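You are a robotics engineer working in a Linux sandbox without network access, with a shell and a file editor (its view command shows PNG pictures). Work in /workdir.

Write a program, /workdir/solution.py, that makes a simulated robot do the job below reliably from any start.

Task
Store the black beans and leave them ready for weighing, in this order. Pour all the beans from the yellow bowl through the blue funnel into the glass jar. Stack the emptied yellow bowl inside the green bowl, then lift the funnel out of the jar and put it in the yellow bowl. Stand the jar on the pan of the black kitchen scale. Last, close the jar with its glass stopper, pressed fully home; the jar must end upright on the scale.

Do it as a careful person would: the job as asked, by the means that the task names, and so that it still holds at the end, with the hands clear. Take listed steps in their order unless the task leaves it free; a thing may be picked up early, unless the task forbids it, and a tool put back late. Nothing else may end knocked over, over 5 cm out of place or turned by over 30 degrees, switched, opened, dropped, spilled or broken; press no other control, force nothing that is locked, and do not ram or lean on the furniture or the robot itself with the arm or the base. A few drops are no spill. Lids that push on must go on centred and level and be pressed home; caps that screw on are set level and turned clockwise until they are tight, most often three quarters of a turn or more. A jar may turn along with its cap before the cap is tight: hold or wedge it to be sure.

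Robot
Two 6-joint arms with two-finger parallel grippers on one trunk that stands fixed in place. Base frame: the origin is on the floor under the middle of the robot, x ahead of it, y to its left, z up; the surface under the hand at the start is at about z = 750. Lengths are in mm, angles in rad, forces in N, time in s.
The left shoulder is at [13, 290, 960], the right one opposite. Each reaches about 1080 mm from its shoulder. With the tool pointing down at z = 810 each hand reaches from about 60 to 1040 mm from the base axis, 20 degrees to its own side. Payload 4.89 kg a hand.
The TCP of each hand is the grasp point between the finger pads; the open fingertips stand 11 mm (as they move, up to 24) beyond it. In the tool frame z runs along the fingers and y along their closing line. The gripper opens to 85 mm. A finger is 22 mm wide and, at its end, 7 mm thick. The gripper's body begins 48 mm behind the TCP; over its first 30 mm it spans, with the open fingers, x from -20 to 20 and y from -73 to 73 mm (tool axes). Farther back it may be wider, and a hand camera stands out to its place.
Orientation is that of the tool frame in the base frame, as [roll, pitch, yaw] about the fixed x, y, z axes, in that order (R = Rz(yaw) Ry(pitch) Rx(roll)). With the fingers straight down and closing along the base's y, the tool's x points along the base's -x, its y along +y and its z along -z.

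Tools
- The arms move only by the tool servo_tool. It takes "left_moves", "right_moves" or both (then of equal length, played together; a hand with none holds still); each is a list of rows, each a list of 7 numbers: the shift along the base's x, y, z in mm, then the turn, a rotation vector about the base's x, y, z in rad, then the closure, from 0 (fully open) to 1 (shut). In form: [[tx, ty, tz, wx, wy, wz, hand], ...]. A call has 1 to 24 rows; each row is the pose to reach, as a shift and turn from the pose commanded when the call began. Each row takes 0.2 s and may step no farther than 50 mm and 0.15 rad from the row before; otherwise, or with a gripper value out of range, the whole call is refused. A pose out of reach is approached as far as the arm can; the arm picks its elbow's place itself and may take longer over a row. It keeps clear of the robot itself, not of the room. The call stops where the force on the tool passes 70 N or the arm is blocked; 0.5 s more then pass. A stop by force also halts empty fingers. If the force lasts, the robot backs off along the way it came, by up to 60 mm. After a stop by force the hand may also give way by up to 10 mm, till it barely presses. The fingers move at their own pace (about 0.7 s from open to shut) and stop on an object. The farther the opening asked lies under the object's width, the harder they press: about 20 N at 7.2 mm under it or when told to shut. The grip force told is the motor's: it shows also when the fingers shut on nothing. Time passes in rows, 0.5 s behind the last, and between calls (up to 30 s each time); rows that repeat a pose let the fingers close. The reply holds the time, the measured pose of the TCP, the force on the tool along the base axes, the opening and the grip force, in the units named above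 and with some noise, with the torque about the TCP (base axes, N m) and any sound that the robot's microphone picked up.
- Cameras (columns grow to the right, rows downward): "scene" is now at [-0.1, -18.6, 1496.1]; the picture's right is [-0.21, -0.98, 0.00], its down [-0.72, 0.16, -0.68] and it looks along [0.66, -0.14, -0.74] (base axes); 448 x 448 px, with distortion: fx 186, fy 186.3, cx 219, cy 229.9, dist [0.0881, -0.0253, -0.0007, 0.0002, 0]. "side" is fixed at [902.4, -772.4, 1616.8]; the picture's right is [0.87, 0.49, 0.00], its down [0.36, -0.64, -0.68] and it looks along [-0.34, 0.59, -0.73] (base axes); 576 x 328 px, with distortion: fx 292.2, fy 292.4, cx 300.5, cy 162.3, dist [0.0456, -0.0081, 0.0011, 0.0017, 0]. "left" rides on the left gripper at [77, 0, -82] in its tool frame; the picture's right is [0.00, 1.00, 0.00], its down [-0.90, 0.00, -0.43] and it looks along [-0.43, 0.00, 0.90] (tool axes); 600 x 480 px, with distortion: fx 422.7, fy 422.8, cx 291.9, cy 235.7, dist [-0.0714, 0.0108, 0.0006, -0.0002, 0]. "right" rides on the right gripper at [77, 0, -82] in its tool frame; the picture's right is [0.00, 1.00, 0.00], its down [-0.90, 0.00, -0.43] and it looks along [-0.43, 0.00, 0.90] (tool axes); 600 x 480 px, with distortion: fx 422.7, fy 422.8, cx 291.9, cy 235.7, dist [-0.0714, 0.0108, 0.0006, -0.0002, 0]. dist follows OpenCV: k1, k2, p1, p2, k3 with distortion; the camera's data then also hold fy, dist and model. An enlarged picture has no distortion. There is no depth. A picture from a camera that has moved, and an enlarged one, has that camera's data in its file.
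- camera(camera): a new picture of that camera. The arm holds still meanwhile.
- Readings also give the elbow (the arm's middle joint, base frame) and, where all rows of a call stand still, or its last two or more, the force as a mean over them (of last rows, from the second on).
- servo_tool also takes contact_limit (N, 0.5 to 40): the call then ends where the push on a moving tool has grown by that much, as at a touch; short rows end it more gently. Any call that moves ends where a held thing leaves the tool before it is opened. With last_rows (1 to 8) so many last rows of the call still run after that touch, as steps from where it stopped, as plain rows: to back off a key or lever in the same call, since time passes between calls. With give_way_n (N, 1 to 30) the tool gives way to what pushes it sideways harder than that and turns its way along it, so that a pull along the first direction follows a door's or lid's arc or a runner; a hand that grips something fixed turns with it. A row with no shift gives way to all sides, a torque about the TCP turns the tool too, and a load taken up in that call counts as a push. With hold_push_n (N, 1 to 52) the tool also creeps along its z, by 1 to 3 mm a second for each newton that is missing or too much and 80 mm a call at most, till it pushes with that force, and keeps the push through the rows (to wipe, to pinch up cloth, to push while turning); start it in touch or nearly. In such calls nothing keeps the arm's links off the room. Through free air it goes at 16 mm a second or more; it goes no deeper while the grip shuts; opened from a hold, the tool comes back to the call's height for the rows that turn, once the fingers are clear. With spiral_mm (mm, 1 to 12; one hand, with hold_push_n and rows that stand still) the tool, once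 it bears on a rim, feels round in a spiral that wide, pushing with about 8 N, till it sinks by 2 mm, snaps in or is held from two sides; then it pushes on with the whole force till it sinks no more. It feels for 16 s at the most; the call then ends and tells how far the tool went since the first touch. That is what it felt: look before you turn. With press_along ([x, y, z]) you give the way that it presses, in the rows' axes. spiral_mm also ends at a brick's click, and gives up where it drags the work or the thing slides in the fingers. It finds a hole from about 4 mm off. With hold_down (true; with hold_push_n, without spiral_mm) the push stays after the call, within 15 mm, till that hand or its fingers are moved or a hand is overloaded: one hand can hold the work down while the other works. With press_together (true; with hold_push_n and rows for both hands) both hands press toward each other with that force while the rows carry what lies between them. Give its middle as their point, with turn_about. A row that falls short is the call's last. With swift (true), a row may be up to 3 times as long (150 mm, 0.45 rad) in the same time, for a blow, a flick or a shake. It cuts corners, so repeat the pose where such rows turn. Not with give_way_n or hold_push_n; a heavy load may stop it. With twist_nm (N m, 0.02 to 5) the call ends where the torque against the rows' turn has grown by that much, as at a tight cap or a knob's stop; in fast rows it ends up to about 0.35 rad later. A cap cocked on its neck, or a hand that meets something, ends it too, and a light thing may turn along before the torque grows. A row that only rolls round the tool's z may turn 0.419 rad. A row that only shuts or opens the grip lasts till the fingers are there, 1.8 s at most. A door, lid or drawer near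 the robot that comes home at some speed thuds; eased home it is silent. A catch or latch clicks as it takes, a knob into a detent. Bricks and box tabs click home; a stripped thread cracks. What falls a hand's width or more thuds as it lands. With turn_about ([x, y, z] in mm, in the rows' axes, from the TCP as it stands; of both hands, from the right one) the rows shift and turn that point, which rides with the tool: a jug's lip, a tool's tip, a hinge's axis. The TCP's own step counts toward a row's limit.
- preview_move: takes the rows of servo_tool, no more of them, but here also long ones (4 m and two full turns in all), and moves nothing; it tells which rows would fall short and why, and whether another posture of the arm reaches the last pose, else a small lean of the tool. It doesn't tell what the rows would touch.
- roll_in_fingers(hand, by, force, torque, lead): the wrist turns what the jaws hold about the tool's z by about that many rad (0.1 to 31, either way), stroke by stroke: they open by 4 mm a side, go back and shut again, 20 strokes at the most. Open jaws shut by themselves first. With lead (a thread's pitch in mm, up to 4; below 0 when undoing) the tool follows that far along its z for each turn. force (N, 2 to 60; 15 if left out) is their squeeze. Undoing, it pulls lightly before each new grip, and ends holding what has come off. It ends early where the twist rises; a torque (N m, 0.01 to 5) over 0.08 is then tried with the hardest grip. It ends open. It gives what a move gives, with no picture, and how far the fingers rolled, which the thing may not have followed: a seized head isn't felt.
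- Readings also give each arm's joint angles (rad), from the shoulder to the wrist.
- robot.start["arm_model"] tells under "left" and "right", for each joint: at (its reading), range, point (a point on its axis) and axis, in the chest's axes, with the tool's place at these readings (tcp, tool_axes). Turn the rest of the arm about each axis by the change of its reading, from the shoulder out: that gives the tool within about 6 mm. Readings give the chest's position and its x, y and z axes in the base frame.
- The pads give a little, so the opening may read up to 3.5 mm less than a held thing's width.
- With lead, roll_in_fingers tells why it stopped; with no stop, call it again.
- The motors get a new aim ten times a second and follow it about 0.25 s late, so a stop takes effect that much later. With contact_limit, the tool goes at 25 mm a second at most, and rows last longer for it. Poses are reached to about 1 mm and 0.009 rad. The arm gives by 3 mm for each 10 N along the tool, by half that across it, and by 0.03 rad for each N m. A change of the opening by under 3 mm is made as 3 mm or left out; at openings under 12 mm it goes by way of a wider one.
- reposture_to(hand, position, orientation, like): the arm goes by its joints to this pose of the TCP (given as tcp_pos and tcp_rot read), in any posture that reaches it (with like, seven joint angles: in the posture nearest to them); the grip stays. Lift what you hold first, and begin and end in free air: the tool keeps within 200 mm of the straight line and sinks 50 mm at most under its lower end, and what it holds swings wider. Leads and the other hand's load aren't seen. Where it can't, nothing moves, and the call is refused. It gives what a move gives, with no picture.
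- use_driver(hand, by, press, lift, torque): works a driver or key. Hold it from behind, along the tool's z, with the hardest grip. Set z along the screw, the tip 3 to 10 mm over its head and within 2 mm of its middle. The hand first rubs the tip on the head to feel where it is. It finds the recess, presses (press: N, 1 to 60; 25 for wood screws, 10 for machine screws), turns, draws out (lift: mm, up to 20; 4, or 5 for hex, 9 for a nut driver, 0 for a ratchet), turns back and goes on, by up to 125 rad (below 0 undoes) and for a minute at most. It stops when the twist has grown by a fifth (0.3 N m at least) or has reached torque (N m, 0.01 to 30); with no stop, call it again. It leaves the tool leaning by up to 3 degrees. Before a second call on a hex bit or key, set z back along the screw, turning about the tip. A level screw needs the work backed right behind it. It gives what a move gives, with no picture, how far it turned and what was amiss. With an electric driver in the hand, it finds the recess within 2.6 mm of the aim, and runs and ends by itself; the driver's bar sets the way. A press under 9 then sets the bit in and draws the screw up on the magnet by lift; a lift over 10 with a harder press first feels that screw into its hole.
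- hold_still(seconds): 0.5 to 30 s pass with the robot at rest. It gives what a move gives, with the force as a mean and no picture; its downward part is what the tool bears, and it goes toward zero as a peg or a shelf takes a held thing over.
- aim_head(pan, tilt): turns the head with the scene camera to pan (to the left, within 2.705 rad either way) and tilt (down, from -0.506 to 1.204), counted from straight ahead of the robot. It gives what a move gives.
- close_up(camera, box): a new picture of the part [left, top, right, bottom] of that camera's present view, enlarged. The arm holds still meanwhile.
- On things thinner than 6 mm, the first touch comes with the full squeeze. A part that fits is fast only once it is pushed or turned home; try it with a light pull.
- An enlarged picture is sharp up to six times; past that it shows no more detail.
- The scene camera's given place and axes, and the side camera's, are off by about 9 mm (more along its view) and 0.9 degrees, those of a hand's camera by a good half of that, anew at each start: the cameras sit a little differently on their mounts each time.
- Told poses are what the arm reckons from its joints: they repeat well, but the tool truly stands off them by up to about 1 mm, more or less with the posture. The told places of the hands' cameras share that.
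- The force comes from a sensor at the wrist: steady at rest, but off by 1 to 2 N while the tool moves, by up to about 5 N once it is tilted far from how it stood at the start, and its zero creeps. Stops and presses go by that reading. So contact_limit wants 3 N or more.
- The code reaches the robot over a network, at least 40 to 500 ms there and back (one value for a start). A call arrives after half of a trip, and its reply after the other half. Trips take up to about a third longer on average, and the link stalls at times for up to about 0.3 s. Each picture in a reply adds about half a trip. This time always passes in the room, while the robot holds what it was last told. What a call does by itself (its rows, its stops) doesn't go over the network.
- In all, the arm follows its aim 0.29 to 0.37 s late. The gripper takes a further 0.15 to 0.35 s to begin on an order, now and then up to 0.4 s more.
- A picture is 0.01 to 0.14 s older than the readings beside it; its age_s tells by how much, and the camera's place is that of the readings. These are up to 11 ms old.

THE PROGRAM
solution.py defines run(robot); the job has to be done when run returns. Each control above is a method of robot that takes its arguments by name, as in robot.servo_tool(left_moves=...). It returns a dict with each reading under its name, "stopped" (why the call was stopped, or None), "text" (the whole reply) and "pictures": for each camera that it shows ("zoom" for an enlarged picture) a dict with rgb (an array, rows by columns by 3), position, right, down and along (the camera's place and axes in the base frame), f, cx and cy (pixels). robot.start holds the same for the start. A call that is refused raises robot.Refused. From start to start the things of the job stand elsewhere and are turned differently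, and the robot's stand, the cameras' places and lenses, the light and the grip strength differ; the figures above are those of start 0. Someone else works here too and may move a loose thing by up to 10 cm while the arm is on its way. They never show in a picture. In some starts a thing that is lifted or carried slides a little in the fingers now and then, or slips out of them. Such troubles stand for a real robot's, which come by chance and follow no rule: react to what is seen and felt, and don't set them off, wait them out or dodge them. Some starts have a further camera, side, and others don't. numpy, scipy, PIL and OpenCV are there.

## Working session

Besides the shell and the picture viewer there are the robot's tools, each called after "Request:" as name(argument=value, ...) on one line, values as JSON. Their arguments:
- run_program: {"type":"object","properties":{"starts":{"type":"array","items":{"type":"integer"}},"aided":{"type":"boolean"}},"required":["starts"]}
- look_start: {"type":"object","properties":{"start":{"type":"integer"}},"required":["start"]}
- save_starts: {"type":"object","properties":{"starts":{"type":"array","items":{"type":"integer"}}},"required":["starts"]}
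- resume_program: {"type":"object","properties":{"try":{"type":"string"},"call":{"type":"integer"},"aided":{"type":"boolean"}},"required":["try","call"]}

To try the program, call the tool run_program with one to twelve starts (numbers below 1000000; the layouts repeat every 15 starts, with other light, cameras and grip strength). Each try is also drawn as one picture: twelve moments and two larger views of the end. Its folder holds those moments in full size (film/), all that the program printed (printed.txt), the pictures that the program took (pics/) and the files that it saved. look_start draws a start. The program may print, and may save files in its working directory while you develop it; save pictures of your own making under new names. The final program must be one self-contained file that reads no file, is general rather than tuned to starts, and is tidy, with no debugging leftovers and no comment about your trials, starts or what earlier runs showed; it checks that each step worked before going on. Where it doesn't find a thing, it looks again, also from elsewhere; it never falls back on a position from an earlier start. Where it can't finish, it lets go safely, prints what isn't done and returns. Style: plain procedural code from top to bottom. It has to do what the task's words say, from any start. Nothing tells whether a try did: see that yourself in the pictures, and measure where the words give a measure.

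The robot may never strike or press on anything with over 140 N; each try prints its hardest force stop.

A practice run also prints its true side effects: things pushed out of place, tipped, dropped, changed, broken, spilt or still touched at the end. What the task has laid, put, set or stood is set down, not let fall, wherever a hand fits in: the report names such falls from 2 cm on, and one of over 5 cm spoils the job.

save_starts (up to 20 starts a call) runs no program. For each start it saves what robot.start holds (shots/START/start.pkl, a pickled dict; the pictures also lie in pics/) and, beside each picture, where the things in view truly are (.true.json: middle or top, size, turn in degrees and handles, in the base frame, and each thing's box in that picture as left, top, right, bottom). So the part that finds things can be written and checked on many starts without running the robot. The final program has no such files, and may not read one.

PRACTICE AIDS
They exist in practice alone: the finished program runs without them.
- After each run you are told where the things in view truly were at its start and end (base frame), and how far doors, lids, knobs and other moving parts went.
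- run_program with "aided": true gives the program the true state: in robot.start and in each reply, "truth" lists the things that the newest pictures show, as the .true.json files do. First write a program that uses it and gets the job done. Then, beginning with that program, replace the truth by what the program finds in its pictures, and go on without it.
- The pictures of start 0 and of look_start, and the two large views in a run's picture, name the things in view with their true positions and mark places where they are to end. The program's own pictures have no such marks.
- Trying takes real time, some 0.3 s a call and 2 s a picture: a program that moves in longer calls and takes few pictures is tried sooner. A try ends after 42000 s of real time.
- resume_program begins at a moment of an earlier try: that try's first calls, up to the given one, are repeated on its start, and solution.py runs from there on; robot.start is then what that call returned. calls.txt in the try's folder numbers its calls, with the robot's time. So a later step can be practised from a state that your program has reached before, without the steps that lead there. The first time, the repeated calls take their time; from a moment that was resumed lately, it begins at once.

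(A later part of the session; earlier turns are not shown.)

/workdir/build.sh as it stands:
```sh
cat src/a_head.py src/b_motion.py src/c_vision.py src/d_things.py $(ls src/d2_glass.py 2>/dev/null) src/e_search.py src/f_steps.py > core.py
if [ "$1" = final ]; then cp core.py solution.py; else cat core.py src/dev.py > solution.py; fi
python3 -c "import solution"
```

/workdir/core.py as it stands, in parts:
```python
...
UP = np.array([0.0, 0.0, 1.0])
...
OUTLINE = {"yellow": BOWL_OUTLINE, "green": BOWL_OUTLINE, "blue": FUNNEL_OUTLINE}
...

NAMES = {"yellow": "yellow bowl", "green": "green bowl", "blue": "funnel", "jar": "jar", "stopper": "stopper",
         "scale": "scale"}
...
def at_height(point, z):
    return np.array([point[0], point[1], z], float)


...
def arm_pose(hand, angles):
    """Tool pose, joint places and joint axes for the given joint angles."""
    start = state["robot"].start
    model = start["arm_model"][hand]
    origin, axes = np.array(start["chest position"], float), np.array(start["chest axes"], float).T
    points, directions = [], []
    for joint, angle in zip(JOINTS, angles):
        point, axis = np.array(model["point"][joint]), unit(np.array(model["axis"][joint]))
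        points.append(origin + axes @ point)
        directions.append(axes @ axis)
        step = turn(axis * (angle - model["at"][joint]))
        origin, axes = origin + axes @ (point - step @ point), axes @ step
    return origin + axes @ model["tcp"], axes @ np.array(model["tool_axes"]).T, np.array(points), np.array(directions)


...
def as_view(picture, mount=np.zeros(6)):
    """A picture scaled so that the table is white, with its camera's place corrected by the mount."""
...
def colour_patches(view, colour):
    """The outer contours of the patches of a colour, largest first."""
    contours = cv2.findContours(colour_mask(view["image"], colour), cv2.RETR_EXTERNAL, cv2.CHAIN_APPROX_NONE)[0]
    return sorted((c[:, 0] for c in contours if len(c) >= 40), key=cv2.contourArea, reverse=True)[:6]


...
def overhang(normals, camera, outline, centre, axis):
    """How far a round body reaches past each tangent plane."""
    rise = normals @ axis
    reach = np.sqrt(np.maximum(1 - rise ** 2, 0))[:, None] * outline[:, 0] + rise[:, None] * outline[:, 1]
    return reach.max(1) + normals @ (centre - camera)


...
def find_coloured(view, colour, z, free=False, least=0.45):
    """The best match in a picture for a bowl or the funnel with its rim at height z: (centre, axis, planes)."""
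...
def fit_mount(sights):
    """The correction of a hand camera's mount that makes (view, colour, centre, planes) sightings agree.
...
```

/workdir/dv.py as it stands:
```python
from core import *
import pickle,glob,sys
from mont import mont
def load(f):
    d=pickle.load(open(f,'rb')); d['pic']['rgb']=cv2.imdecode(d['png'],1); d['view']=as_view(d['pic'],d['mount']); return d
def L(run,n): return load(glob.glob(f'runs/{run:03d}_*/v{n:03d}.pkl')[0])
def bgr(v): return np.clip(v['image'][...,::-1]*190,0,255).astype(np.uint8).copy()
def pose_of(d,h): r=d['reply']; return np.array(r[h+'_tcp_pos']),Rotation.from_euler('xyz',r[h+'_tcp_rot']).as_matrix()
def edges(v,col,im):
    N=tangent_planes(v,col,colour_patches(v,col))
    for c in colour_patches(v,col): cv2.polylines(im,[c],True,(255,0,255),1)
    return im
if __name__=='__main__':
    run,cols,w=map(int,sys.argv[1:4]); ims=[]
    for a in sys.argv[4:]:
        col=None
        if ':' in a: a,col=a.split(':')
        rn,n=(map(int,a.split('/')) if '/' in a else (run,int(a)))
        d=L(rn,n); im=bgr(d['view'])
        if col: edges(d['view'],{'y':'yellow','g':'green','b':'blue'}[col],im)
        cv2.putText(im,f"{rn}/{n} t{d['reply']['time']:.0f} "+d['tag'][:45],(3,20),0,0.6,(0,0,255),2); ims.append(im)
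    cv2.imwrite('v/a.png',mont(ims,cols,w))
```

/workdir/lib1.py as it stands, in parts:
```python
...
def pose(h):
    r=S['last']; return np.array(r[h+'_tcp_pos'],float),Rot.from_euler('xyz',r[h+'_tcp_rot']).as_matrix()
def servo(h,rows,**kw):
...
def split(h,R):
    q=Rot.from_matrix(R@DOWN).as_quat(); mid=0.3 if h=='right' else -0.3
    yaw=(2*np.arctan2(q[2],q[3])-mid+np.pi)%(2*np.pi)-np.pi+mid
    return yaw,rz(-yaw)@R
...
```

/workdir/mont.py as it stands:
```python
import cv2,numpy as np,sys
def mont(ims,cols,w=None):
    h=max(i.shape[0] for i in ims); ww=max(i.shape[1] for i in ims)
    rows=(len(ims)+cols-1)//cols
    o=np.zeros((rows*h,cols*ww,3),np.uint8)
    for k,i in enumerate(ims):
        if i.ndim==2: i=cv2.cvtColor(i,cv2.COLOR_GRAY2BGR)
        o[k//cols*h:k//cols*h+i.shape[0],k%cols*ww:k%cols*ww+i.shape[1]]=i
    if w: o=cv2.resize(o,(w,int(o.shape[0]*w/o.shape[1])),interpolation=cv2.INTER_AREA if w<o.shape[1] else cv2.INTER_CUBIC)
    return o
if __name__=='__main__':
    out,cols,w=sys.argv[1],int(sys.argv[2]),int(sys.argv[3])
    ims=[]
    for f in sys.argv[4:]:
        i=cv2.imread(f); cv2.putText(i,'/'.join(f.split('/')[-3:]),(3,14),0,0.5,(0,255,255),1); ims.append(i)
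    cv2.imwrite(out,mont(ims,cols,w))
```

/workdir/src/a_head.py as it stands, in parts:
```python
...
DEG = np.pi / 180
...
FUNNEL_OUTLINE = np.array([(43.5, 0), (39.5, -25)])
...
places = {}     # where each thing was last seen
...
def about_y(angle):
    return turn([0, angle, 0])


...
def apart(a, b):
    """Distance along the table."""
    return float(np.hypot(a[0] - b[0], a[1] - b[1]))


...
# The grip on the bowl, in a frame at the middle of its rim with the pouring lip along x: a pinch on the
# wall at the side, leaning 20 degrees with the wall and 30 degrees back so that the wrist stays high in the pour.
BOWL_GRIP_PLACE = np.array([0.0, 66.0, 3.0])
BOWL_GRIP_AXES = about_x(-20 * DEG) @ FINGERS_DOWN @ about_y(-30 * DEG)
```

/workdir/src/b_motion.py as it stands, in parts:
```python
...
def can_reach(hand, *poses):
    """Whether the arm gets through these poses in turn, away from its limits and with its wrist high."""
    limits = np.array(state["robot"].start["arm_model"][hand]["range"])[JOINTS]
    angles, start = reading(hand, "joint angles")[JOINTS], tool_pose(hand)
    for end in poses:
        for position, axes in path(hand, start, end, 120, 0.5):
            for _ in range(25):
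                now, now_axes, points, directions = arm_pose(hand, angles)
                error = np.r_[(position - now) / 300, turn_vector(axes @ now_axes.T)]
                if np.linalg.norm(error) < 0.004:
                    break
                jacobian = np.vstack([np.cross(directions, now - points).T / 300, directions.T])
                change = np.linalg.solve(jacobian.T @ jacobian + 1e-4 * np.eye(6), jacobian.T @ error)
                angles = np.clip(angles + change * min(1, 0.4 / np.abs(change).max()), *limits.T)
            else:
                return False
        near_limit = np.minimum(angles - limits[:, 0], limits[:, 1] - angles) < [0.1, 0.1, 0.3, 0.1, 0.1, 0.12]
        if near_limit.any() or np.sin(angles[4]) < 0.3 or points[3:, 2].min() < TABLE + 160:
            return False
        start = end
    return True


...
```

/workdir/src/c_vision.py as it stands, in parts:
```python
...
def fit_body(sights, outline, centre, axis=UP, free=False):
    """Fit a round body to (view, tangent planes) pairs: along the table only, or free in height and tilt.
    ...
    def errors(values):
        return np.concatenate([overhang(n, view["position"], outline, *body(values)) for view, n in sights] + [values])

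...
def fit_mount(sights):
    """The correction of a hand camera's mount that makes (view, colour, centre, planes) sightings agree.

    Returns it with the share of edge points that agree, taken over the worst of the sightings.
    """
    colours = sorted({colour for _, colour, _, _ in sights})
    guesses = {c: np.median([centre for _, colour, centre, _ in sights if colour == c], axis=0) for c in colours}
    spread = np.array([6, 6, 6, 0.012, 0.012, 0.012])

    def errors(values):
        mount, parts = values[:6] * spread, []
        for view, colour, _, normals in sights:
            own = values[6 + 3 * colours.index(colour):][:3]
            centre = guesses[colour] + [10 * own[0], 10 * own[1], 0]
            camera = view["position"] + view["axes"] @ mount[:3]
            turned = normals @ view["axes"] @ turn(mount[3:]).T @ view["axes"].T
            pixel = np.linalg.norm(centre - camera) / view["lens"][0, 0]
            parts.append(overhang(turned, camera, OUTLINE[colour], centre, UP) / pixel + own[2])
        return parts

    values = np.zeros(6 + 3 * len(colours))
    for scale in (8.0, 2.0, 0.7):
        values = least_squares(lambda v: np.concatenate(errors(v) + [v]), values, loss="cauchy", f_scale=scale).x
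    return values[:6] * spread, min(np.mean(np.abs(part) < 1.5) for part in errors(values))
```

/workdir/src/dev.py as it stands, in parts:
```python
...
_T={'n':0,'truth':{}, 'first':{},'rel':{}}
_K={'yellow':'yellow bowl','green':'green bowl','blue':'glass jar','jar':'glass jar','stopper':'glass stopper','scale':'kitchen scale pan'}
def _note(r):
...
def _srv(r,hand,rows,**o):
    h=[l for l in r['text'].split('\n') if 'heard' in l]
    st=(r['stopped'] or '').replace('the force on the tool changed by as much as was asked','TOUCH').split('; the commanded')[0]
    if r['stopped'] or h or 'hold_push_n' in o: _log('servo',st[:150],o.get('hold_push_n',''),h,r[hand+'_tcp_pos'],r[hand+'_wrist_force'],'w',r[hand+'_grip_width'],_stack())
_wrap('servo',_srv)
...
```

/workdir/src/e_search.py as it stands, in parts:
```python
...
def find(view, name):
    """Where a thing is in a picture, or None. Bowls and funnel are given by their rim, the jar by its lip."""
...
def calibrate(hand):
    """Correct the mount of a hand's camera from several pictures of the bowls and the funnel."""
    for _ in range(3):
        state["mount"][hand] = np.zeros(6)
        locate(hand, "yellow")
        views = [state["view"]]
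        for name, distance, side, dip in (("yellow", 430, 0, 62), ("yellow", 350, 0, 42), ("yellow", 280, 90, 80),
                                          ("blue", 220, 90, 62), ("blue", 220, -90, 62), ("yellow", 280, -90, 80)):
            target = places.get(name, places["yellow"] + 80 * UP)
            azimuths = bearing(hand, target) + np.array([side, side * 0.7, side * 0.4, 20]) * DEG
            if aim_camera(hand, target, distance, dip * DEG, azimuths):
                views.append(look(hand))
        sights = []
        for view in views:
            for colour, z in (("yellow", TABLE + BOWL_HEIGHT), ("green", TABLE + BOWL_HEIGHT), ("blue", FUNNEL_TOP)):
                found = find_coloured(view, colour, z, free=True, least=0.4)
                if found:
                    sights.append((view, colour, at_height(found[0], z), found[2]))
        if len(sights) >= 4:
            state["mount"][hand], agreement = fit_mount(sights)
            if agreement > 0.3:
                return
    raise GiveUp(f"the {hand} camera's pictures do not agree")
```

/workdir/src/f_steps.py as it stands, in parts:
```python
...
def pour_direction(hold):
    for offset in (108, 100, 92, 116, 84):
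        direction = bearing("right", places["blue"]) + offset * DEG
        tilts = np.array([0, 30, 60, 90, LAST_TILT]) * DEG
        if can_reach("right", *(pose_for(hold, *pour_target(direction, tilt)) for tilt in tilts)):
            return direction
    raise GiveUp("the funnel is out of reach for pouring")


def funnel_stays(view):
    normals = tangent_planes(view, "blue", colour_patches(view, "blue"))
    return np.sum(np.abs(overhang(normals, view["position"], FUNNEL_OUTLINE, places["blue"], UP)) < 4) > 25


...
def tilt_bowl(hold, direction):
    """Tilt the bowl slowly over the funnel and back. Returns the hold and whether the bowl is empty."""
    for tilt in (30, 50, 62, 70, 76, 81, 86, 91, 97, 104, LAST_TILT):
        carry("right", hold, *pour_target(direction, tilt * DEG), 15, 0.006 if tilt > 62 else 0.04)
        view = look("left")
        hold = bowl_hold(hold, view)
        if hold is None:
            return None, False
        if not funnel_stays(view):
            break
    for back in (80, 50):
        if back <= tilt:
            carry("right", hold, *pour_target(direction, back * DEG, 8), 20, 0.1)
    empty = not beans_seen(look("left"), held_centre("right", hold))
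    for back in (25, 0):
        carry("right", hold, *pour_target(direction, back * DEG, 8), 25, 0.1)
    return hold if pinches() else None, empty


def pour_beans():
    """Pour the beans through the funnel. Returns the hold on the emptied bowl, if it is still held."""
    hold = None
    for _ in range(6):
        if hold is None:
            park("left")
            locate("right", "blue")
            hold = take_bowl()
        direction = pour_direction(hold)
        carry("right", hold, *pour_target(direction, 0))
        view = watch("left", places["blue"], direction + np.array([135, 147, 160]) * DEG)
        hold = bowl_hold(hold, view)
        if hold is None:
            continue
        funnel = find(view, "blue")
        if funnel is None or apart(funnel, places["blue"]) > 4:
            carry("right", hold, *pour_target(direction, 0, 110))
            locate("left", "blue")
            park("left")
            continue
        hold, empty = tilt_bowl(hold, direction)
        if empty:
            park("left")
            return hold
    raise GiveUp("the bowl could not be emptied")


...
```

```bash
cd /workdir && cat > t9.py <<'E'
from dv import *
import core
def cal(run,start,ns):
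    ds=[load(f'runs/{run:03d}_start{start}/v{n:03d}.pkl') for n in ns]
    sights=[];tags=[]
    for n,d in zip(ns,ds):
        view=as_view(d['pic'])
        for colour, z in (("yellow", 808), ("green", 808), ("blue", 892)):
            found = find_coloured(view, colour, z, free=True, least=0.4)
            if found: sights.append((view, colour, at_height(found[0], z), found[2])); tags.append((n,colour))
    m,a=fit_mount(sights); print(start,ds[0]['hand'],(m*[1,1,1,1e3,1e3,1e3]).round(1))
    kn=ds[-1]['known']; s=''
    for (n,colour),S in zip(tags,sights):
        v=as_view(ds[ns.index(n)]['pic'],m); t=kn[{'yellow':'yellow bowl','green':'green bowl','blue':'glass jar'}[colour]]; t=at_height(t.get('centre',t.get('top')),S[2][2])
        f=find_coloured(v,colour,t[2],least=0.2)
        if not f: s+=f' {n}{colour[0]}:none'; continue
        e=overhang(f[2],v['position'],OUTLINE[colour],t,UP)/(np.linalg.norm(t-v['position'])/422)
        s+=' %d%s:%.2f(%.1f,%.1f)'%(n,colour[0],np.mean(np.abs(e)<1.5),*(f[0]-t)[:2])
    print(s)
if __name__=='__main__':
    cal(9,1,list(range(2,9))); cal(9,2,list(range(8,15)));cal(9,3,list(range(1,8))); cal(9,4,list(range(8,15)))
    ims=[edges(d['view'],'yellow',edges(d['view'],'green',edges(d['view'],'blue',bgr(d['view'])))) for d in [load(f'runs/009_start1/v{n:03d}.pkl') for n in range(1,9)]]
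    cv2.imwrite('v/a.png',mont(ims,4,2000))
E
python3 t9.py
```

```text
1 left [ 1.6  1.6  7.8 -2.   8.   9.3]
 2y:1.00(-0.5,0.3) 3y:1.00(-0.5,0.3) 3g:1.00(-0.6,0.2) 3b:0.54(-1.6,-0.1) 4y:0.86(-0.1,0.9) 4g:0.78(-0.3,0.6) 4b:0.37(-2.5,3.7) 5y:1.00(-0.2,0.4) 6y:1.00(-0.5,0.3) 6b:0.28(-0.6,-0.2) 7y:0.93(-0.3,0.5) 7g:0.85(-0.4,0.5) 7b:0.26(0.1,1.2) 8y:1.00(-0.6,0.3) 8b:0.22(2.8,-2.3)
2 right [  1.   -1.    6.   -0.4  -2.6 -14.2]
 8y:1.00(-0.4,-0.1) 9y:1.00(-0.3,0.2) 9b:0.18(2.0,0.2) 10y:0.97(-0.6,-0.2) 11y:1.00(-0.8,-0.0) 12y:0.99(-0.2,-0.5) 12b:0.42(0.0,-0.5) 13g:0.62(1.0,-1.6) 13b:0.26(-1.0,1.0) 14y:1.00(-0.6,0.1)
3 left [-1.9 -1.6  7.5  8.9 -0.7  5.8]
 1y:1.00(-0.4,-0.1) 2y:1.00(-0.3,0.0) 2g:0.94(-0.7,0.1) 2b:0.50(-0.9,-0.2) 3y:0.91(-0.5,0.3) 3g:0.79(-0.5,-0.3) 3b:0.34(-2.2,4.1) 4y:1.00(-0.6,0.2) 5y:1.00(-0.1,0.1) 5b:0.39(-0.6,-0.3) 6y:0.90(-0.5,0.5) 6g:0.90(-0.6,1.0) 6b:0.41(-0.5,0.4) 7y:1.00(-0.5,0.0) 7b:0.27(1.9,-2.4)
4 right [-4.2 -6.  -5.4 -4.1  5.9 -1.1]
 8y:0.75(-1.1,-0.3) 9y:0.92(-1.1,-0.4) 9g:1.00(-0.7,-0.2) 9b:0.56(-1.9,0.2) 10y:0.72(-1.4,-0.9) 10g:0.88(-1.3,-0.5) 10b:0.40(-3.0,-3.1) 11y:0.69(-1.2,-0.4) 11b:0.25(-1.3,-0.4) 12y:0.91(-0.9,-0.3) 12b:0.19(-1.0,-0.4) 13y:0.63(-1.1,-0.6) 13g:0.76(-0.9,-0.6) 13b:0.11(-1.3,0.3) 14y:0.76(-1.1,-0.4)
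```

View /workdir/v/a.png

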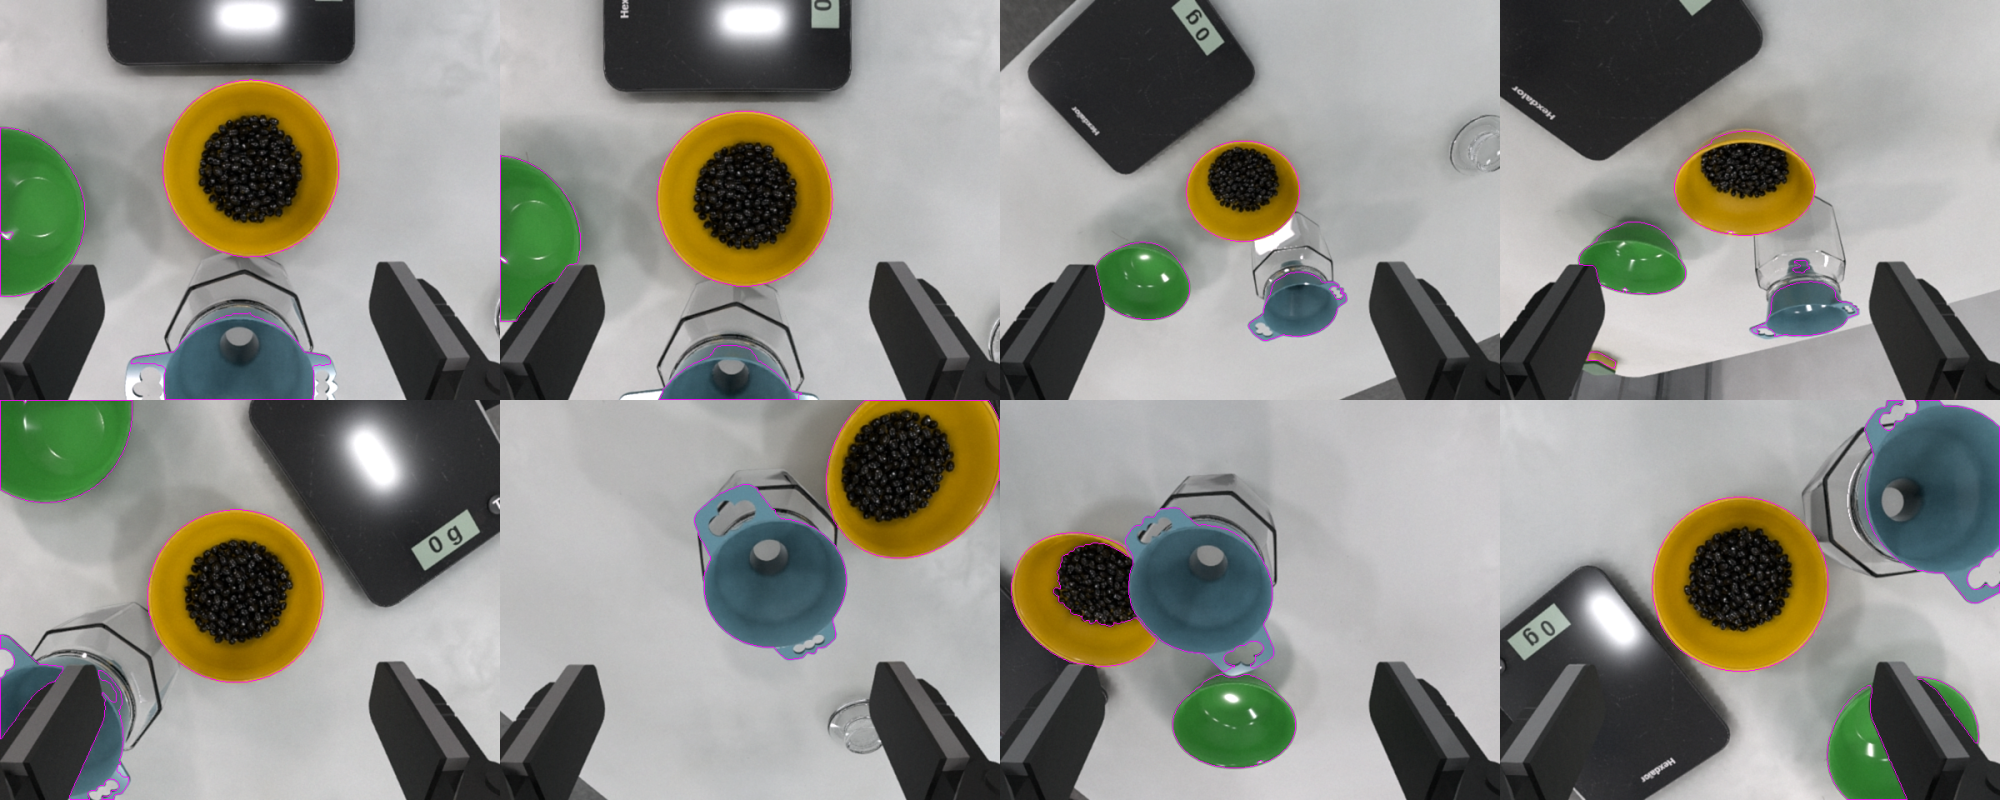

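```bash
cd /workdir && python3 - <<'E'
def sub(p,*pairs):
    p='/workdir/src/'+p; s=open(p).read()
    for a,b in zip(pairs[::2],pairs[1::2]):
        assert a in s,a
        s=s.replace(a,b)
    open(p,'w').write(s)
sub('a_head.py','and 30 degrees back','and 35 degrees back','about_y(-30 * DEG)','about_y(-35 * DEG)')
sub('b_motion.py','TABLE + 160','TABLE + 145')
sub('c_vision.py','''Returns it with the share of edge points that agree, taken over the worst of the sightings.''','''Returns it with the share of edge points that agree, taken over the worst sighting of the yellow bowl.''',
'''    return values[:6] * spread, min(np.mean(np.abs(part) < 1.5) for part in errors(values))''',
'''    shares = [np.mean(np.abs(part) < 2) for part, entry in zip(errors(values), sights) if entry[1] == "yellow"]
    return values[:6] * spread, min(shares, default=0.0)''')
sub('e_search.py','agreement > 0.3','agreement > 0.4')
sub('f_steps.py','(108, 100, 92, 116, 84)','(104, 98, 110, 92)',
'''    return np.sum(np.abs(overhang(normals, view["position"], FUNNEL_OUTLINE, places["blue"], UP)) < 4) > 25''',
'''    centre, _, share = fit_body([(view, normals)], FUNNEL_OUTLINE, places["blue"])
    return share > 0.15 and apart(centre, places["blue"]) < 8''',
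'''        funnel = find(view, "blue")
        if funnel is None or apart(funnel, places["blue"]) > 4:''','''        if not funnel_stays(view):''')
E
cat > ed.py <<'E'
def sub(p,*pairs):
    p='/workdir/src/'+p; s=open(p).read()
    for a,b in zip(pairs[::2],pairs[1::2]):
        assert a in s,a
        s=s.replace(a,b)
    open(p,'w').write(s)
def between(p,a,b,new):
    p='/workdir/src/'+p; s=open(p).read(); i=s.index(a); j=s.index(b,i) if b else len(s)
    open(p,'w').write(s[:i]+new+s[j:])
E
sh build.sh
```

```text
(no output)
```

Request:
run_program(starts=[1,2,3,4], aided=true)

```text
start 1: the program ran to its end; ended at 388 s after 215 calls; force stops 0; side effects: none; picture: runs/010_start1/film.png
truly, at the start (base frame, mm): bowl middle [605.0, 35.0, 779.0], turned 90.0 degrees; glass jar middle [730.0, 24.0, 806.0], turned 85.0 degrees; green bowl top [637.0, -165.0, 755.0], turned 71.0 degrees; funnel middle [730.0, 20.0, 856.0], turned 90.0 degrees; yellow bowl top [605.0, 35.0, 755.0], turned 90.0 degrees; kitchen scale pan top [427.0, 2.0, 768.0], turned 180.0 degrees; bowl middle [637.0, -165.0, 779.0], turned 71.0 degrees; kitchen scale middle [427.0, 20.0, 759.0], turned 180.0 degrees
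truly, at the end (base frame, mm): bowl middle [633.0, -165.0, 790.0], turned 94.0 degrees; glass jar middle [427.0, 1.0, 824.0], turned 84.0 degrees; green bowl top [637.0, -165.0, 755.0], turned 71.0 degrees; funnel middle [636.0, -170.0, 802.0], turned 84.0 degrees; yellow bowl top [631.0, -164.0, 766.0], turned 94.0 degrees; kitchen scale pan top [427.0, 2.0, 768.0], turned -180.0 degrees
truly, parts that move: kitchen scale tare button slides from 0 (shut) to 2 (open) mm: -0 at the start, -0 to -0 on the way, -0 at the end
8 locate v2 left yellow [600.4, 31.7, 808.0] err [-4.6, -3.3]
31 mount [1.6, 1.4, 7.5, -2.4, 7.9, 10.1] agree 0.9 15
41 locate v9 right yellow [605.5, 36.5, 808.0] err [0.5, 1.5]
64 mount [-3.1, -2.9, -4.0, -8.8, 1.3, 0.7] agree 0.82 17
69 locate v17 right green [636.7, -166.0, 808.0] err [-0.3, -1.0]
73 locate v19 right blue [729.5, 23.3, 892.0] err [-0.5, -0.7]
76 locate v20 right yellow [604.8, 33.8, 808.0] err [-0.2, -1.2]
95 grip right 5.6
108 INHAND v23 yellow bowl [39.0, -44.5, 62.3] tilt None
108 held v24 yellow [10.0, -60.8, 22.3] [-32.2, -18.6, -43.6] tilt 2.0 err ([0.1, -0.5, -1.0], 2) w 5.6
120 held v30 yellow [10.0, -60.3, 22.9] [-31.8, -19.0, -43.7] tilt 61.9 err ([0.8, -1.5, -1.4], 62) w 5.6
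165 held v44 yellow [8.2, -60.3, 23.1] [-31.8, -18.3, -44.0] tilt 104.3 err ([0.2, -1.6, -1.3], 105) w 5.6
174 FUNNEL NOT STAYING
180 beans_seen v47 -> False
196 held v49 yellow [10.0, -62.0, 23.0] [-32.0, -18.5, -43.7] tilt 0.3 err ([0.2, -0.7, -1.3], 0) w 5.6
218 PUT v52 yellow bowl [630.0, -165.0, 767.0] tilt None
218 nested v52 -> True
221 spill view v53
225 locate v54 right blue [729.8, 22.6, 892.0] err [-0.2, -1.4]
238 grip right 5.2
246 INHAND v57 funnel [4.4, -35.8, 46.1] tilt 2
252 servo stopped in row 13 (right hand): TOUCH  [] [593.8, -163.2, 845.5] [-0.9, -0.9, 0.4] w 5.2 move<carry<lower_into_yellow<move_funnel
262 PUT v58 funnel [636.0, -170.0, 802.0] tilt 5
262 funnel_in_bowl v58 -> True
278 locate v62 right scale [426.9, 0.8, 768.0] err [-0.1, -1.2]
281 locate v63 right jar [727.5, 24.4, 862.0] err [-0.5, 1.4]
292 grip right 80.4
299 INHAND v65 glass jar [-0.1, -0.2, 52.9] tilt 0
308 servo stopped in row 9 (right hand): TOUCH  [] [426.7, 1.2, 877.1] [-0.1, 0.3, -2.9] w 80.4 move<shift<move_jar
320 PUT v67 glass jar [427.0, 1.0, 824.0] tilt 0
320 locate v67 right jar [427.1, 0.2, 880.0] err [0.1, -0.8]
322 locate v68 right scale [426.8, 1.1, 768.0] err [-0.2, -0.9]
337 locate v70 left stopper [747.9, 313.9, 794.0] err [-0.1, 0.9]
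348 grip left 50.8
348 INHAND v72 glass stopper [0.1, -0.3, 19.9] tilt 0
367 servo stopped in row 13 (left hand): TOUCH  [] [427.3, 0.4, 909.6] [0.1, 0.7, -0.1] w 50.8 move<shift<close_jar
370 servo  15 [] [427.5, 0.4, 909.5] [-2.3, 2.6, 13.9] w 50.8 close_jar
373 servo  30 ['heard: snap'] [427.5, 0.6, 908.5] [-5.6, 5.3, 28.6] w 50.8 close_jar
378 SHORT left [427.4, 0.4, 958.5] [427.3, 0.4, 946.2] shift<withdraw<close_jar
378 PUT v77 glass stopper [427.0, 1.0, 888.0] tilt 0
real 453 pics 78

start 2: the program ran to its end; ended at 404 s after 207 calls; force stops 0; side effects: none; picture: runs/010_start2/film.png
truly, at the start (base frame, mm): bowl middle [632.0, 78.0, 779.0], turned 145.0 degrees; glass jar middle [673.0, -151.0, 806.0], turned 85.0 degrees; green bowl top [563.0, -353.0, 755.0], turned 135.0 degrees; funnel middle [673.0, -155.0, 856.0], turned 90.0 degrees; yellow bowl top [632.0, 78.0, 755.0], turned 145.0 degrees; kitchen scale pan top [370.0, -173.0, 768.0], turned -180.0 degrees; bowl middle [563.0, -353.0, 779.0], turned 135.0 degrees; kitchen scale tare button middle [315.0, -69.0, 769.0], slid to -0.0 (shut 0.0, open 2.0)
truly, at the end (base frame, mm): bowl middle [560.0, -352.0, 792.0], turned 152.0 degrees; glass jar middle [370.0, -173.0, 824.0], turned 86.0 degrees; green bowl top [563.0, -353.0, 755.0], turned 135.0 degrees; funnel middle [562.0, -358.0, 804.0], turned 89.0 degrees; yellow bowl top [557.0, -352.0, 768.0], turned 152.0 degrees; kitchen scale pan top [370.0, -173.0, 768.0], turned -180.0 degrees; glass stopper middle [370.0, -173.0, 888.0], turned 90.0 degrees; bowl middle [563.0, -353.0, 779.0], turned 135.0 degrees
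truly, parts that move: kitchen scale tare button slides from 0 (shut) to 2 (open) mm: -0 at the start, -0 to -0 on the way, -0 at the end
6 locate v1 left yellow [632.0, 83.0, 808.0] err [0.0, 5.0]
29 mount [-2.4, 0.9, 6.6, 4.3, -5.5, 10.2] agree 0.93 9
40 locate v8 right yellow [631.3, 76.9, 808.0] err [-0.7, -1.1]
66 mount [0.9, -1.0, 5.8, -0.8, -2.5, -3.9] agree 0.97 9
72 locate v16 right green [562.7, -353.2, 808.0] err [-0.3, -0.2]
75 locate v17 right blue [672.2, -150.5, 892.0] err [-0.8, 0.5]
78 locate v18 right yellow [631.3, 78.3, 808.0] err [-0.7, 0.3]
98 grip right 5.1
112 INHAND v21 yellow bowl [37.8, -44.5, 64.3] tilt None
112 held v22 yellow [8.9, -62.6, 24.1] [-32.6, -19.0, -43.1] tilt 2.0 err ([1.5, -0.0, -0.3], 2) w 5.1
178 held v44 yellow [6.2, -61.1, 25.3] [-32.3, -17.9, -43.8] tilt 111.6 err ([1.4, -1.4, -0.6], 112) w 5.1
184 beans_seen v45 -> False
202 held v47 yellow [8.1, -62.7, 24.5] [-32.3, -18.5, -43.5] tilt 0.5 err ([1.1, 0.4, -0.7], 0) w 5.1
226 PUT v50 yellow bowl [556.0, -352.0, 769.0] tilt None
226 nested v50 -> True
230 spill view v51
233 locate v52 right blue [672.5, -151.0, 892.0] err [-0.5, -0.0]
253 grip right 5.1
261 INHAND v55 funnel [-4.4, 35.7, 47.6] tilt 2
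267 servo stopped in row 11 (right hand): TOUCH  [] [519.2, -351.3, 849.0] [0.2, 0.0, -0.1] w 5.1 move<carry<lower_into_yellow<move_funnel
277 PUT v56 funnel [562.0, -358.0, 804.0] tilt 6
277 funnel_in_bowl v56 -> True
299 locate v61 right scale [369.5, -172.8, 768.0] err [-0.5, 0.2]
302 locate v62 right jar [668.8, -152.4, 862.0] err [-2.2, -2.4]
314 grip right 80.6
322 INHAND v64 glass jar [-2.4, -0.5, 52.9] tilt 0
332 servo stopped in row 9 (right hand): TOUCH  [] [369.4, -172.6, 876.6] [0.2, -0.1, -3.5] w 80.6 move<shift<move_jar
345 PUT v66 glass jar [372.0, -173.0, 824.0] tilt 0
345 locate v66 right jar [371.5, -173.1, 880.0] err [-0.5, -0.1]
347 locate v67 right scale [369.6, -172.8, 768.0] err [-0.4, 0.2]
354 locate v68 left stopper [648.7, 265.7, 794.0] err [0.7, 2.7]
366 grip left 50.9
366 INHAND v70 glass stopper [1.5, -1.0, 20.2] tilt 0
385 servo stopped in row 13 (left hand): TOUCH  [] [372.0, -173.1, 909.6] [0.3, 0.1, 0.8] w 50.9 move<shift<close_jar
389 servo  15 ['heard: snap'] [372.2, -173.1, 908.6] [-1.9, 2.8, 13.7] w 50.9 close_jar
393 SHORT left [372.2, -173.2, 958.6] [372.4, -173.2, 952.2] shift<withdraw<close_jar
393 PUT v75 glass stopper [370.0, -173.0, 888.0] tilt 0
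real 476 pics 76

start 3: the program ran to its end; ended at 409 s after 209 calls; force stops 0; side effects: none; picture: runs/010_start3/film.png
truly, at the start (base frame, mm): bowl middle [598.0, -86.0, 779.0], turned 90.0 degrees; glass jar middle [723.0, -97.0, 806.0], turned 85.0 degrees; green bowl top [595.0, -360.0, 755.0], turned -10.0 degrees; funnel middle [723.0, -101.0, 856.0], turned 90.0 degrees; yellow bowl top [598.0, -86.0, 755.0], turned 90.0 degrees; kitchen scale pan top [420.0, -119.0, 768.0], turned 180.0 degrees; bowl middle [595.0, -360.0, 779.0], turned -10.0 degrees; kitchen scale middle [420.0, -101.0, 759.0], turned 180.0 degrees
truly, at the end (base frame, mm): bowl middle [595.0, -360.0, 788.0], turned 57.0 degrees; glass jar middle [423.0, -121.0, 824.0], turned 85.0 degrees; green bowl top [595.0, -360.0, 755.0], turned -10.0 degrees; funnel middle [593.0, -365.0, 800.0], turned 90.0 degrees; yellow bowl top [595.0, -360.0, 764.0], turned 57.0 degrees; kitchen scale pan top [420.0, -119.0, 768.0], turned -180.0 degrees; glass stopper middle [423.0, -121.0, 888.0], turned 90.0 degrees; bowl middle [595.0, -360.0, 779.0], turned -10.0 degrees
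truly, parts that move: kitchen scale tare button slides from 0 (shut) to 2 (open) mm: -0 at the start, -0 to -0 on the way, -0 at the end
0.9, 1.7, -8.8, -2.3, 0.7] agree 0.94 12
65 locate v15 right green [595.4, -360.8, 808.0] err [0.4, -0.8]
69 locate v16 right blue [722.8, -97.4, 892.0] err [-0.2, -0.4]
71 locate v17 right yellow [598.2, -87.1, 808.0] err [0.2, -1.1]
92 grip right 4.4
104 INHAND v20 yellow bowl [39.7, -43.6, 64.2] tilt None
104 held v21 yellow [10.1, -59.2, 23.7] [-32.5, -19.4, -43.0] tilt 1.8 err ([-0.8, -1.6, -0.5], 1) w 4.4
126 held v29 yellow [9.9, -59.7, 24.0] [-31.9, -19.9, -43.3] tilt 70.0 err ([-0.7, -2.2, 0.3], 70) w 4.4
149 held v37 yellow [9.3, -59.4, 24.2] [-38.5, -23.3, -35.5] tilt 101.1 err ([-3.2, -3.4, 5.2], 91) w 4.4
156 held v39 yellow [9.3, -60.6, 23.6] [-32.0, -19.3, -43.4] tilt 87.0 err ([-0.6, -0.8, 0.9], 87) w 4.4
171 held v41 yellow [8.7, -59.8, 23.6] [-32.0, -19.2, -43.5] tilt 104.3 err ([-1.5, -1.3, 0.8], 104) w 4.4
180 held v43 yellow [8.9, -60.0, 23.6] [-32.1, -19.0, -43.5] tilt 112.2 err ([-1.4, -1.5, 0.1], 112) w 4.4
186 beans_seen v44 -> False
228 PUT v49 yellow bowl [595.0, -360.0, 764.0] tilt None
228 nested v49 -> True
233 spill view v50
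236 locate v51 right blue [723.6, -97.7, 892.0] err [0.6, -0.7]
258 grip right 5.2
266 INHAND v54 funnel [-4.6, 35.7, 46.0] tilt 1
272 servo stopped in row 12 (right hand): TOUCH  [] [553.7, -360.5, 842.3] [0.8, 0.1, 0.6] w 5.2 move<carry<lower_into_yellow<move_funnel
281 PUT v55 funnel [593.0, -365.0, 800.0] tilt 0
281 funnel_in_bowl v55 -> True
284 locate v56 right scale [420.4, -119.8, 768.0] err [0.4, -0.8]
288 locate v57 right jar [720.7, -96.2, 862.0] err [-2.3, 0.8]
301 grip right 80.8
308 INHAND v59 glass jar [-1.7, -0.1, 52.8] tilt 0
318 servo stopped in row 9 (right hand): TOUCH  [] [420.9, -119.7, 876.7] [0.8, 0.0, -3.5] w 80.4 move<shift<move_jar
330 PUT v61 glass jar [422.0, -120.0, 824.0] tilt 0
330 locate v61 right jar [422.6, -120.7, 880.0] err [0.6, -0.7]
333 locate v62 right scale [420.7, -119.8, 768.0] err [0.7, -0.8]
356 locate v66 left stopper [697.1, 264.0, 794.0] err [-0.9, 1.0]
368 grip left 50.8
368 INHAND v68 glass stopper [-0.7, 0.2, 20.4] tilt 0
387 servo stopped in row 12 (left hand): TOUCH  [] [422.2, -121.1, 909.7] [0.3, 0.1, 0.5] w 50.8 move<shift<close_jar
390 servo  15 [] [422.4, -121.2, 909.6] [-2.1, 2.6, 13.3] w 50.8 close_jar
393 servo  30 ['heard: snap'] [422.3, -120.9, 908.9] [-4.4, 5.1, 29.2] w 50.8 close_jar
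398 SHORT left [422.1, -120.8, 958.9] [422.1, -120.7, 945.8] shift<withdraw<close_jar
398 PUT v73 glass stopper [423.0, -121.0, 888.0] tilt 0
real 485 pics 74

start 4: the program ran to its end; ended at 355 s after 207 calls; force stops 0; side effects: none; picture: runs/010_start4/film.png
truly, at the start (base frame, mm): bowl middle [608.0, -15.0, 779.0], turned 90.0 degrees; glass jar middle [733.0, -26.0, 806.0], turned 85.0 degrees; green bowl top [760.0, -188.0, 755.0], turned 2.0 degrees; funnel middle [733.0, -30.0, 856.0], turned 90.0 degrees; yellow bowl top [608.0, -15.0, 755.0], turned 90.0 degrees; kitchen scale pan top [430.0, -48.0, 768.0], turned -180.0 degrees
truly, at the end (base frame, mm): bowl middle [758.0, -187.0, 792.0], turned 79.0 degrees; glass jar middle [432.0, -48.0, 824.0], turned 85.0 degrees; green bowl top [760.0, -188.0, 755.0], turned 2.0 degrees; funnel middle [757.0, -193.0, 804.0], turned 89.0 degrees; yellow bowl top [756.0, -186.0, 768.0], turned 79.0 degrees; kitchen scale pan top [430.0, -48.0, 768.0], turned -180.0 degrees
truly, parts that move: kitchen scale tare button slides from 0 (shut) to 2 (open) mm: -0 at the start, -0 to -0 on the way, -0 at the end
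6 locate v1 left yellow [607.0, -12.4, 808.0] err [-1.0, 2.6]
26 mount [-2.4, 0.9, 3.1, -0.1, -1.2, -4.4] agree 0.92 16
35 locate v8 right yellow [613.0, -12.9, 808.0] err [5.0, 2.1]
56 mount [-3.9, -6.2, -5.3, -4.5, 5.9, -0.6] agree 0.93 15
59 locate v15 right green [758.9, -188.2, 808.0] err [-1.1, -0.2]
61 locate v16 right blue [731.6, -26.0, 892.0] err [-1.4, -0.0]
63 locate v17 right yellow [606.9, -15.3, 808.0] err [-1.1, -0.3]
82 grip right 4.4
94 INHAND v20 yellow bowl [39.7, -42.7, 63.7] tilt None
94 held v21 yellow [10.5, -60.8, 23.7] [-32.1, -19.6, -43.2] tilt 1.8 err ([0.9, -0.7, -0.3], 2) w 4.4
145 INHAND v40 yellow bowl [39.1, -45.2, 63.7] tilt None
158 INHAND v44 yellow bowl [37.3, -44.2, 65.0] tilt None
158 beans_seen v44 -> False
173 held v46 yellow [10.0, -61.7, 24.6] [-30.8, -18.6, -44.6] tilt 1.8 err ([0.3, -1.1, -0.9], 2) w 4.0
194 PUT v49 yellow bowl [756.0, -186.0, 769.0] tilt None
194 nested v49 -> True
197 spill view v50
200 locate v51 right blue [731.7, -26.4, 892.0] err [-1.3, -0.4]
218 grip right 5.2
225 INHAND v54 funnel [-5.4, 35.8, 48.0] tilt 2
230 servo stopped in row 12 (right hand): TOUCH  [] [715.6, -185.2, 848.6] [0.4, 0.1, 0.7] w 5.2 move<carry<lower_into_yellow<move_funnel
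239 PUT v55 funnel [757.0, -193.0, 804.0] tilt 4
239 funnel_in_bowl v55 -> True
242 locate v56 right scale [428.2, -48.4, 768.0] err [-1.8, -0.4]
245 locate v57 right jar [728.2, -24.5, 862.0] err [-3.8, 1.5]
257 grip right 80.8
264 INHAND v59 glass jar [-3.6, -0.1, 52.6] tilt 1
273 servo stopped in row 9 (right hand): TOUCH  [] [428.8, -47.5, 876.8] [0.0, 0.7, -2.2] w 80.8 move<shift<move_jar
285 PUT v61 glass jar [432.0, -48.0, 824.0] tilt 0
285 locate v61 right jar [431.3, -48.1, 880.0] err [-0.7, -0.1]
286 locate v62 right scale [428.4, -48.2, 768.0] err [-1.6, -0.2]
308 locate v66 left stopper [747.7, 262.9, 794.0] err [-0.3, -0.1]
318 grip left 50.8
318 INHAND v68 glass stopper [-0.8, 0.2, 20.1] tilt 0
335 servo stopped in row 14 (left hand): TOUCH  [] [431.9, -48.3, 909.6] [0.1, -0.5, 1.9] w 50.8 move<shift<close_jar
338 servo  15 [] [432.1, -48.3, 909.3] [-1.2, -0.4, 14.4] w 50.8 close_jar
341 servo  30 ['heard: snap'] [431.6, -48.3, 908.2] [-4.8, 4.9, 31.0] w 50.8 close_jar
346 SHORT left [431.3, -48.3, 958.2] [430.9, -47.6, 945.5] shift<withdraw<close_jar
346 PUT v73 glass stopper [432.0, -48.0, 888.0] tilt 0
real 420 pics 74
```

```bash
cd /workdir && cat > dv.py <<'E'
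from core import *
import pickle,glob,sys
from mont import mont
def load(f):
    d=pickle.load(open(f,'rb')); d['pic']['rgb']=cv2.imdecode(d['png'],1); d['view']=as_view(d['pic'],d['mount']); return d
def L(run,start,n): return load(f'runs/{run:03d}_start{start}/v{n:03d}.pkl')
def bgr(v): return np.clip(v['image'][...,::-1]*190,0,255).astype(np.uint8).copy()
def pose_of(d,h): r=d['reply']; return np.array(r[h+'_tcp_pos']),Rotation.from_euler('xyz',r[h+'_tcp_rot']).as_matrix()
def edges(v,col,im):
    for c in colour_patches(v,col): cv2.polylines(im,[c],True,(255,0,255),1)
    return im
def tagged(pat,tag):
    for f in sorted(glob.glob(f'runs/{pat}/v*.pkl')):
        if tag in pickle.load(open(f,'rb'))['tag']: yield f,load(f)
if __name__=='__main__':
    run,cols,w=map(int,sys.argv[1:4]); ims=[]
    for a in sys.argv[4:]:
        col=None
        if ':' in a: a,col=a.split(':')
        q=list(map(int,a.split('/')))
        if len(q)==3: run,start,n=q
        elif len(q)==2: start,n=q
        else: n=q[0]
        d=L(run,start,n); im=bgr(d['view'])
        if col: edges(d['view'],{'y':'yellow','g':'green','b':'blue'}[col],im)
        cv2.putText(im,f"{run}/{start}/{n} t{d['reply']['time']:.0f} "+d['tag'][:35],(3,20),0,0.6,(0,0,255),2); ims.append(im)
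    cv2.imwrite('v/a.png',mont(ims,cols,w))
E
python3 dv.py 10 4 2000 1/53 2/51 3/50 4/50 1/45:b 3/36:y 3/37:y 2/62
```

```text
(no output)
```

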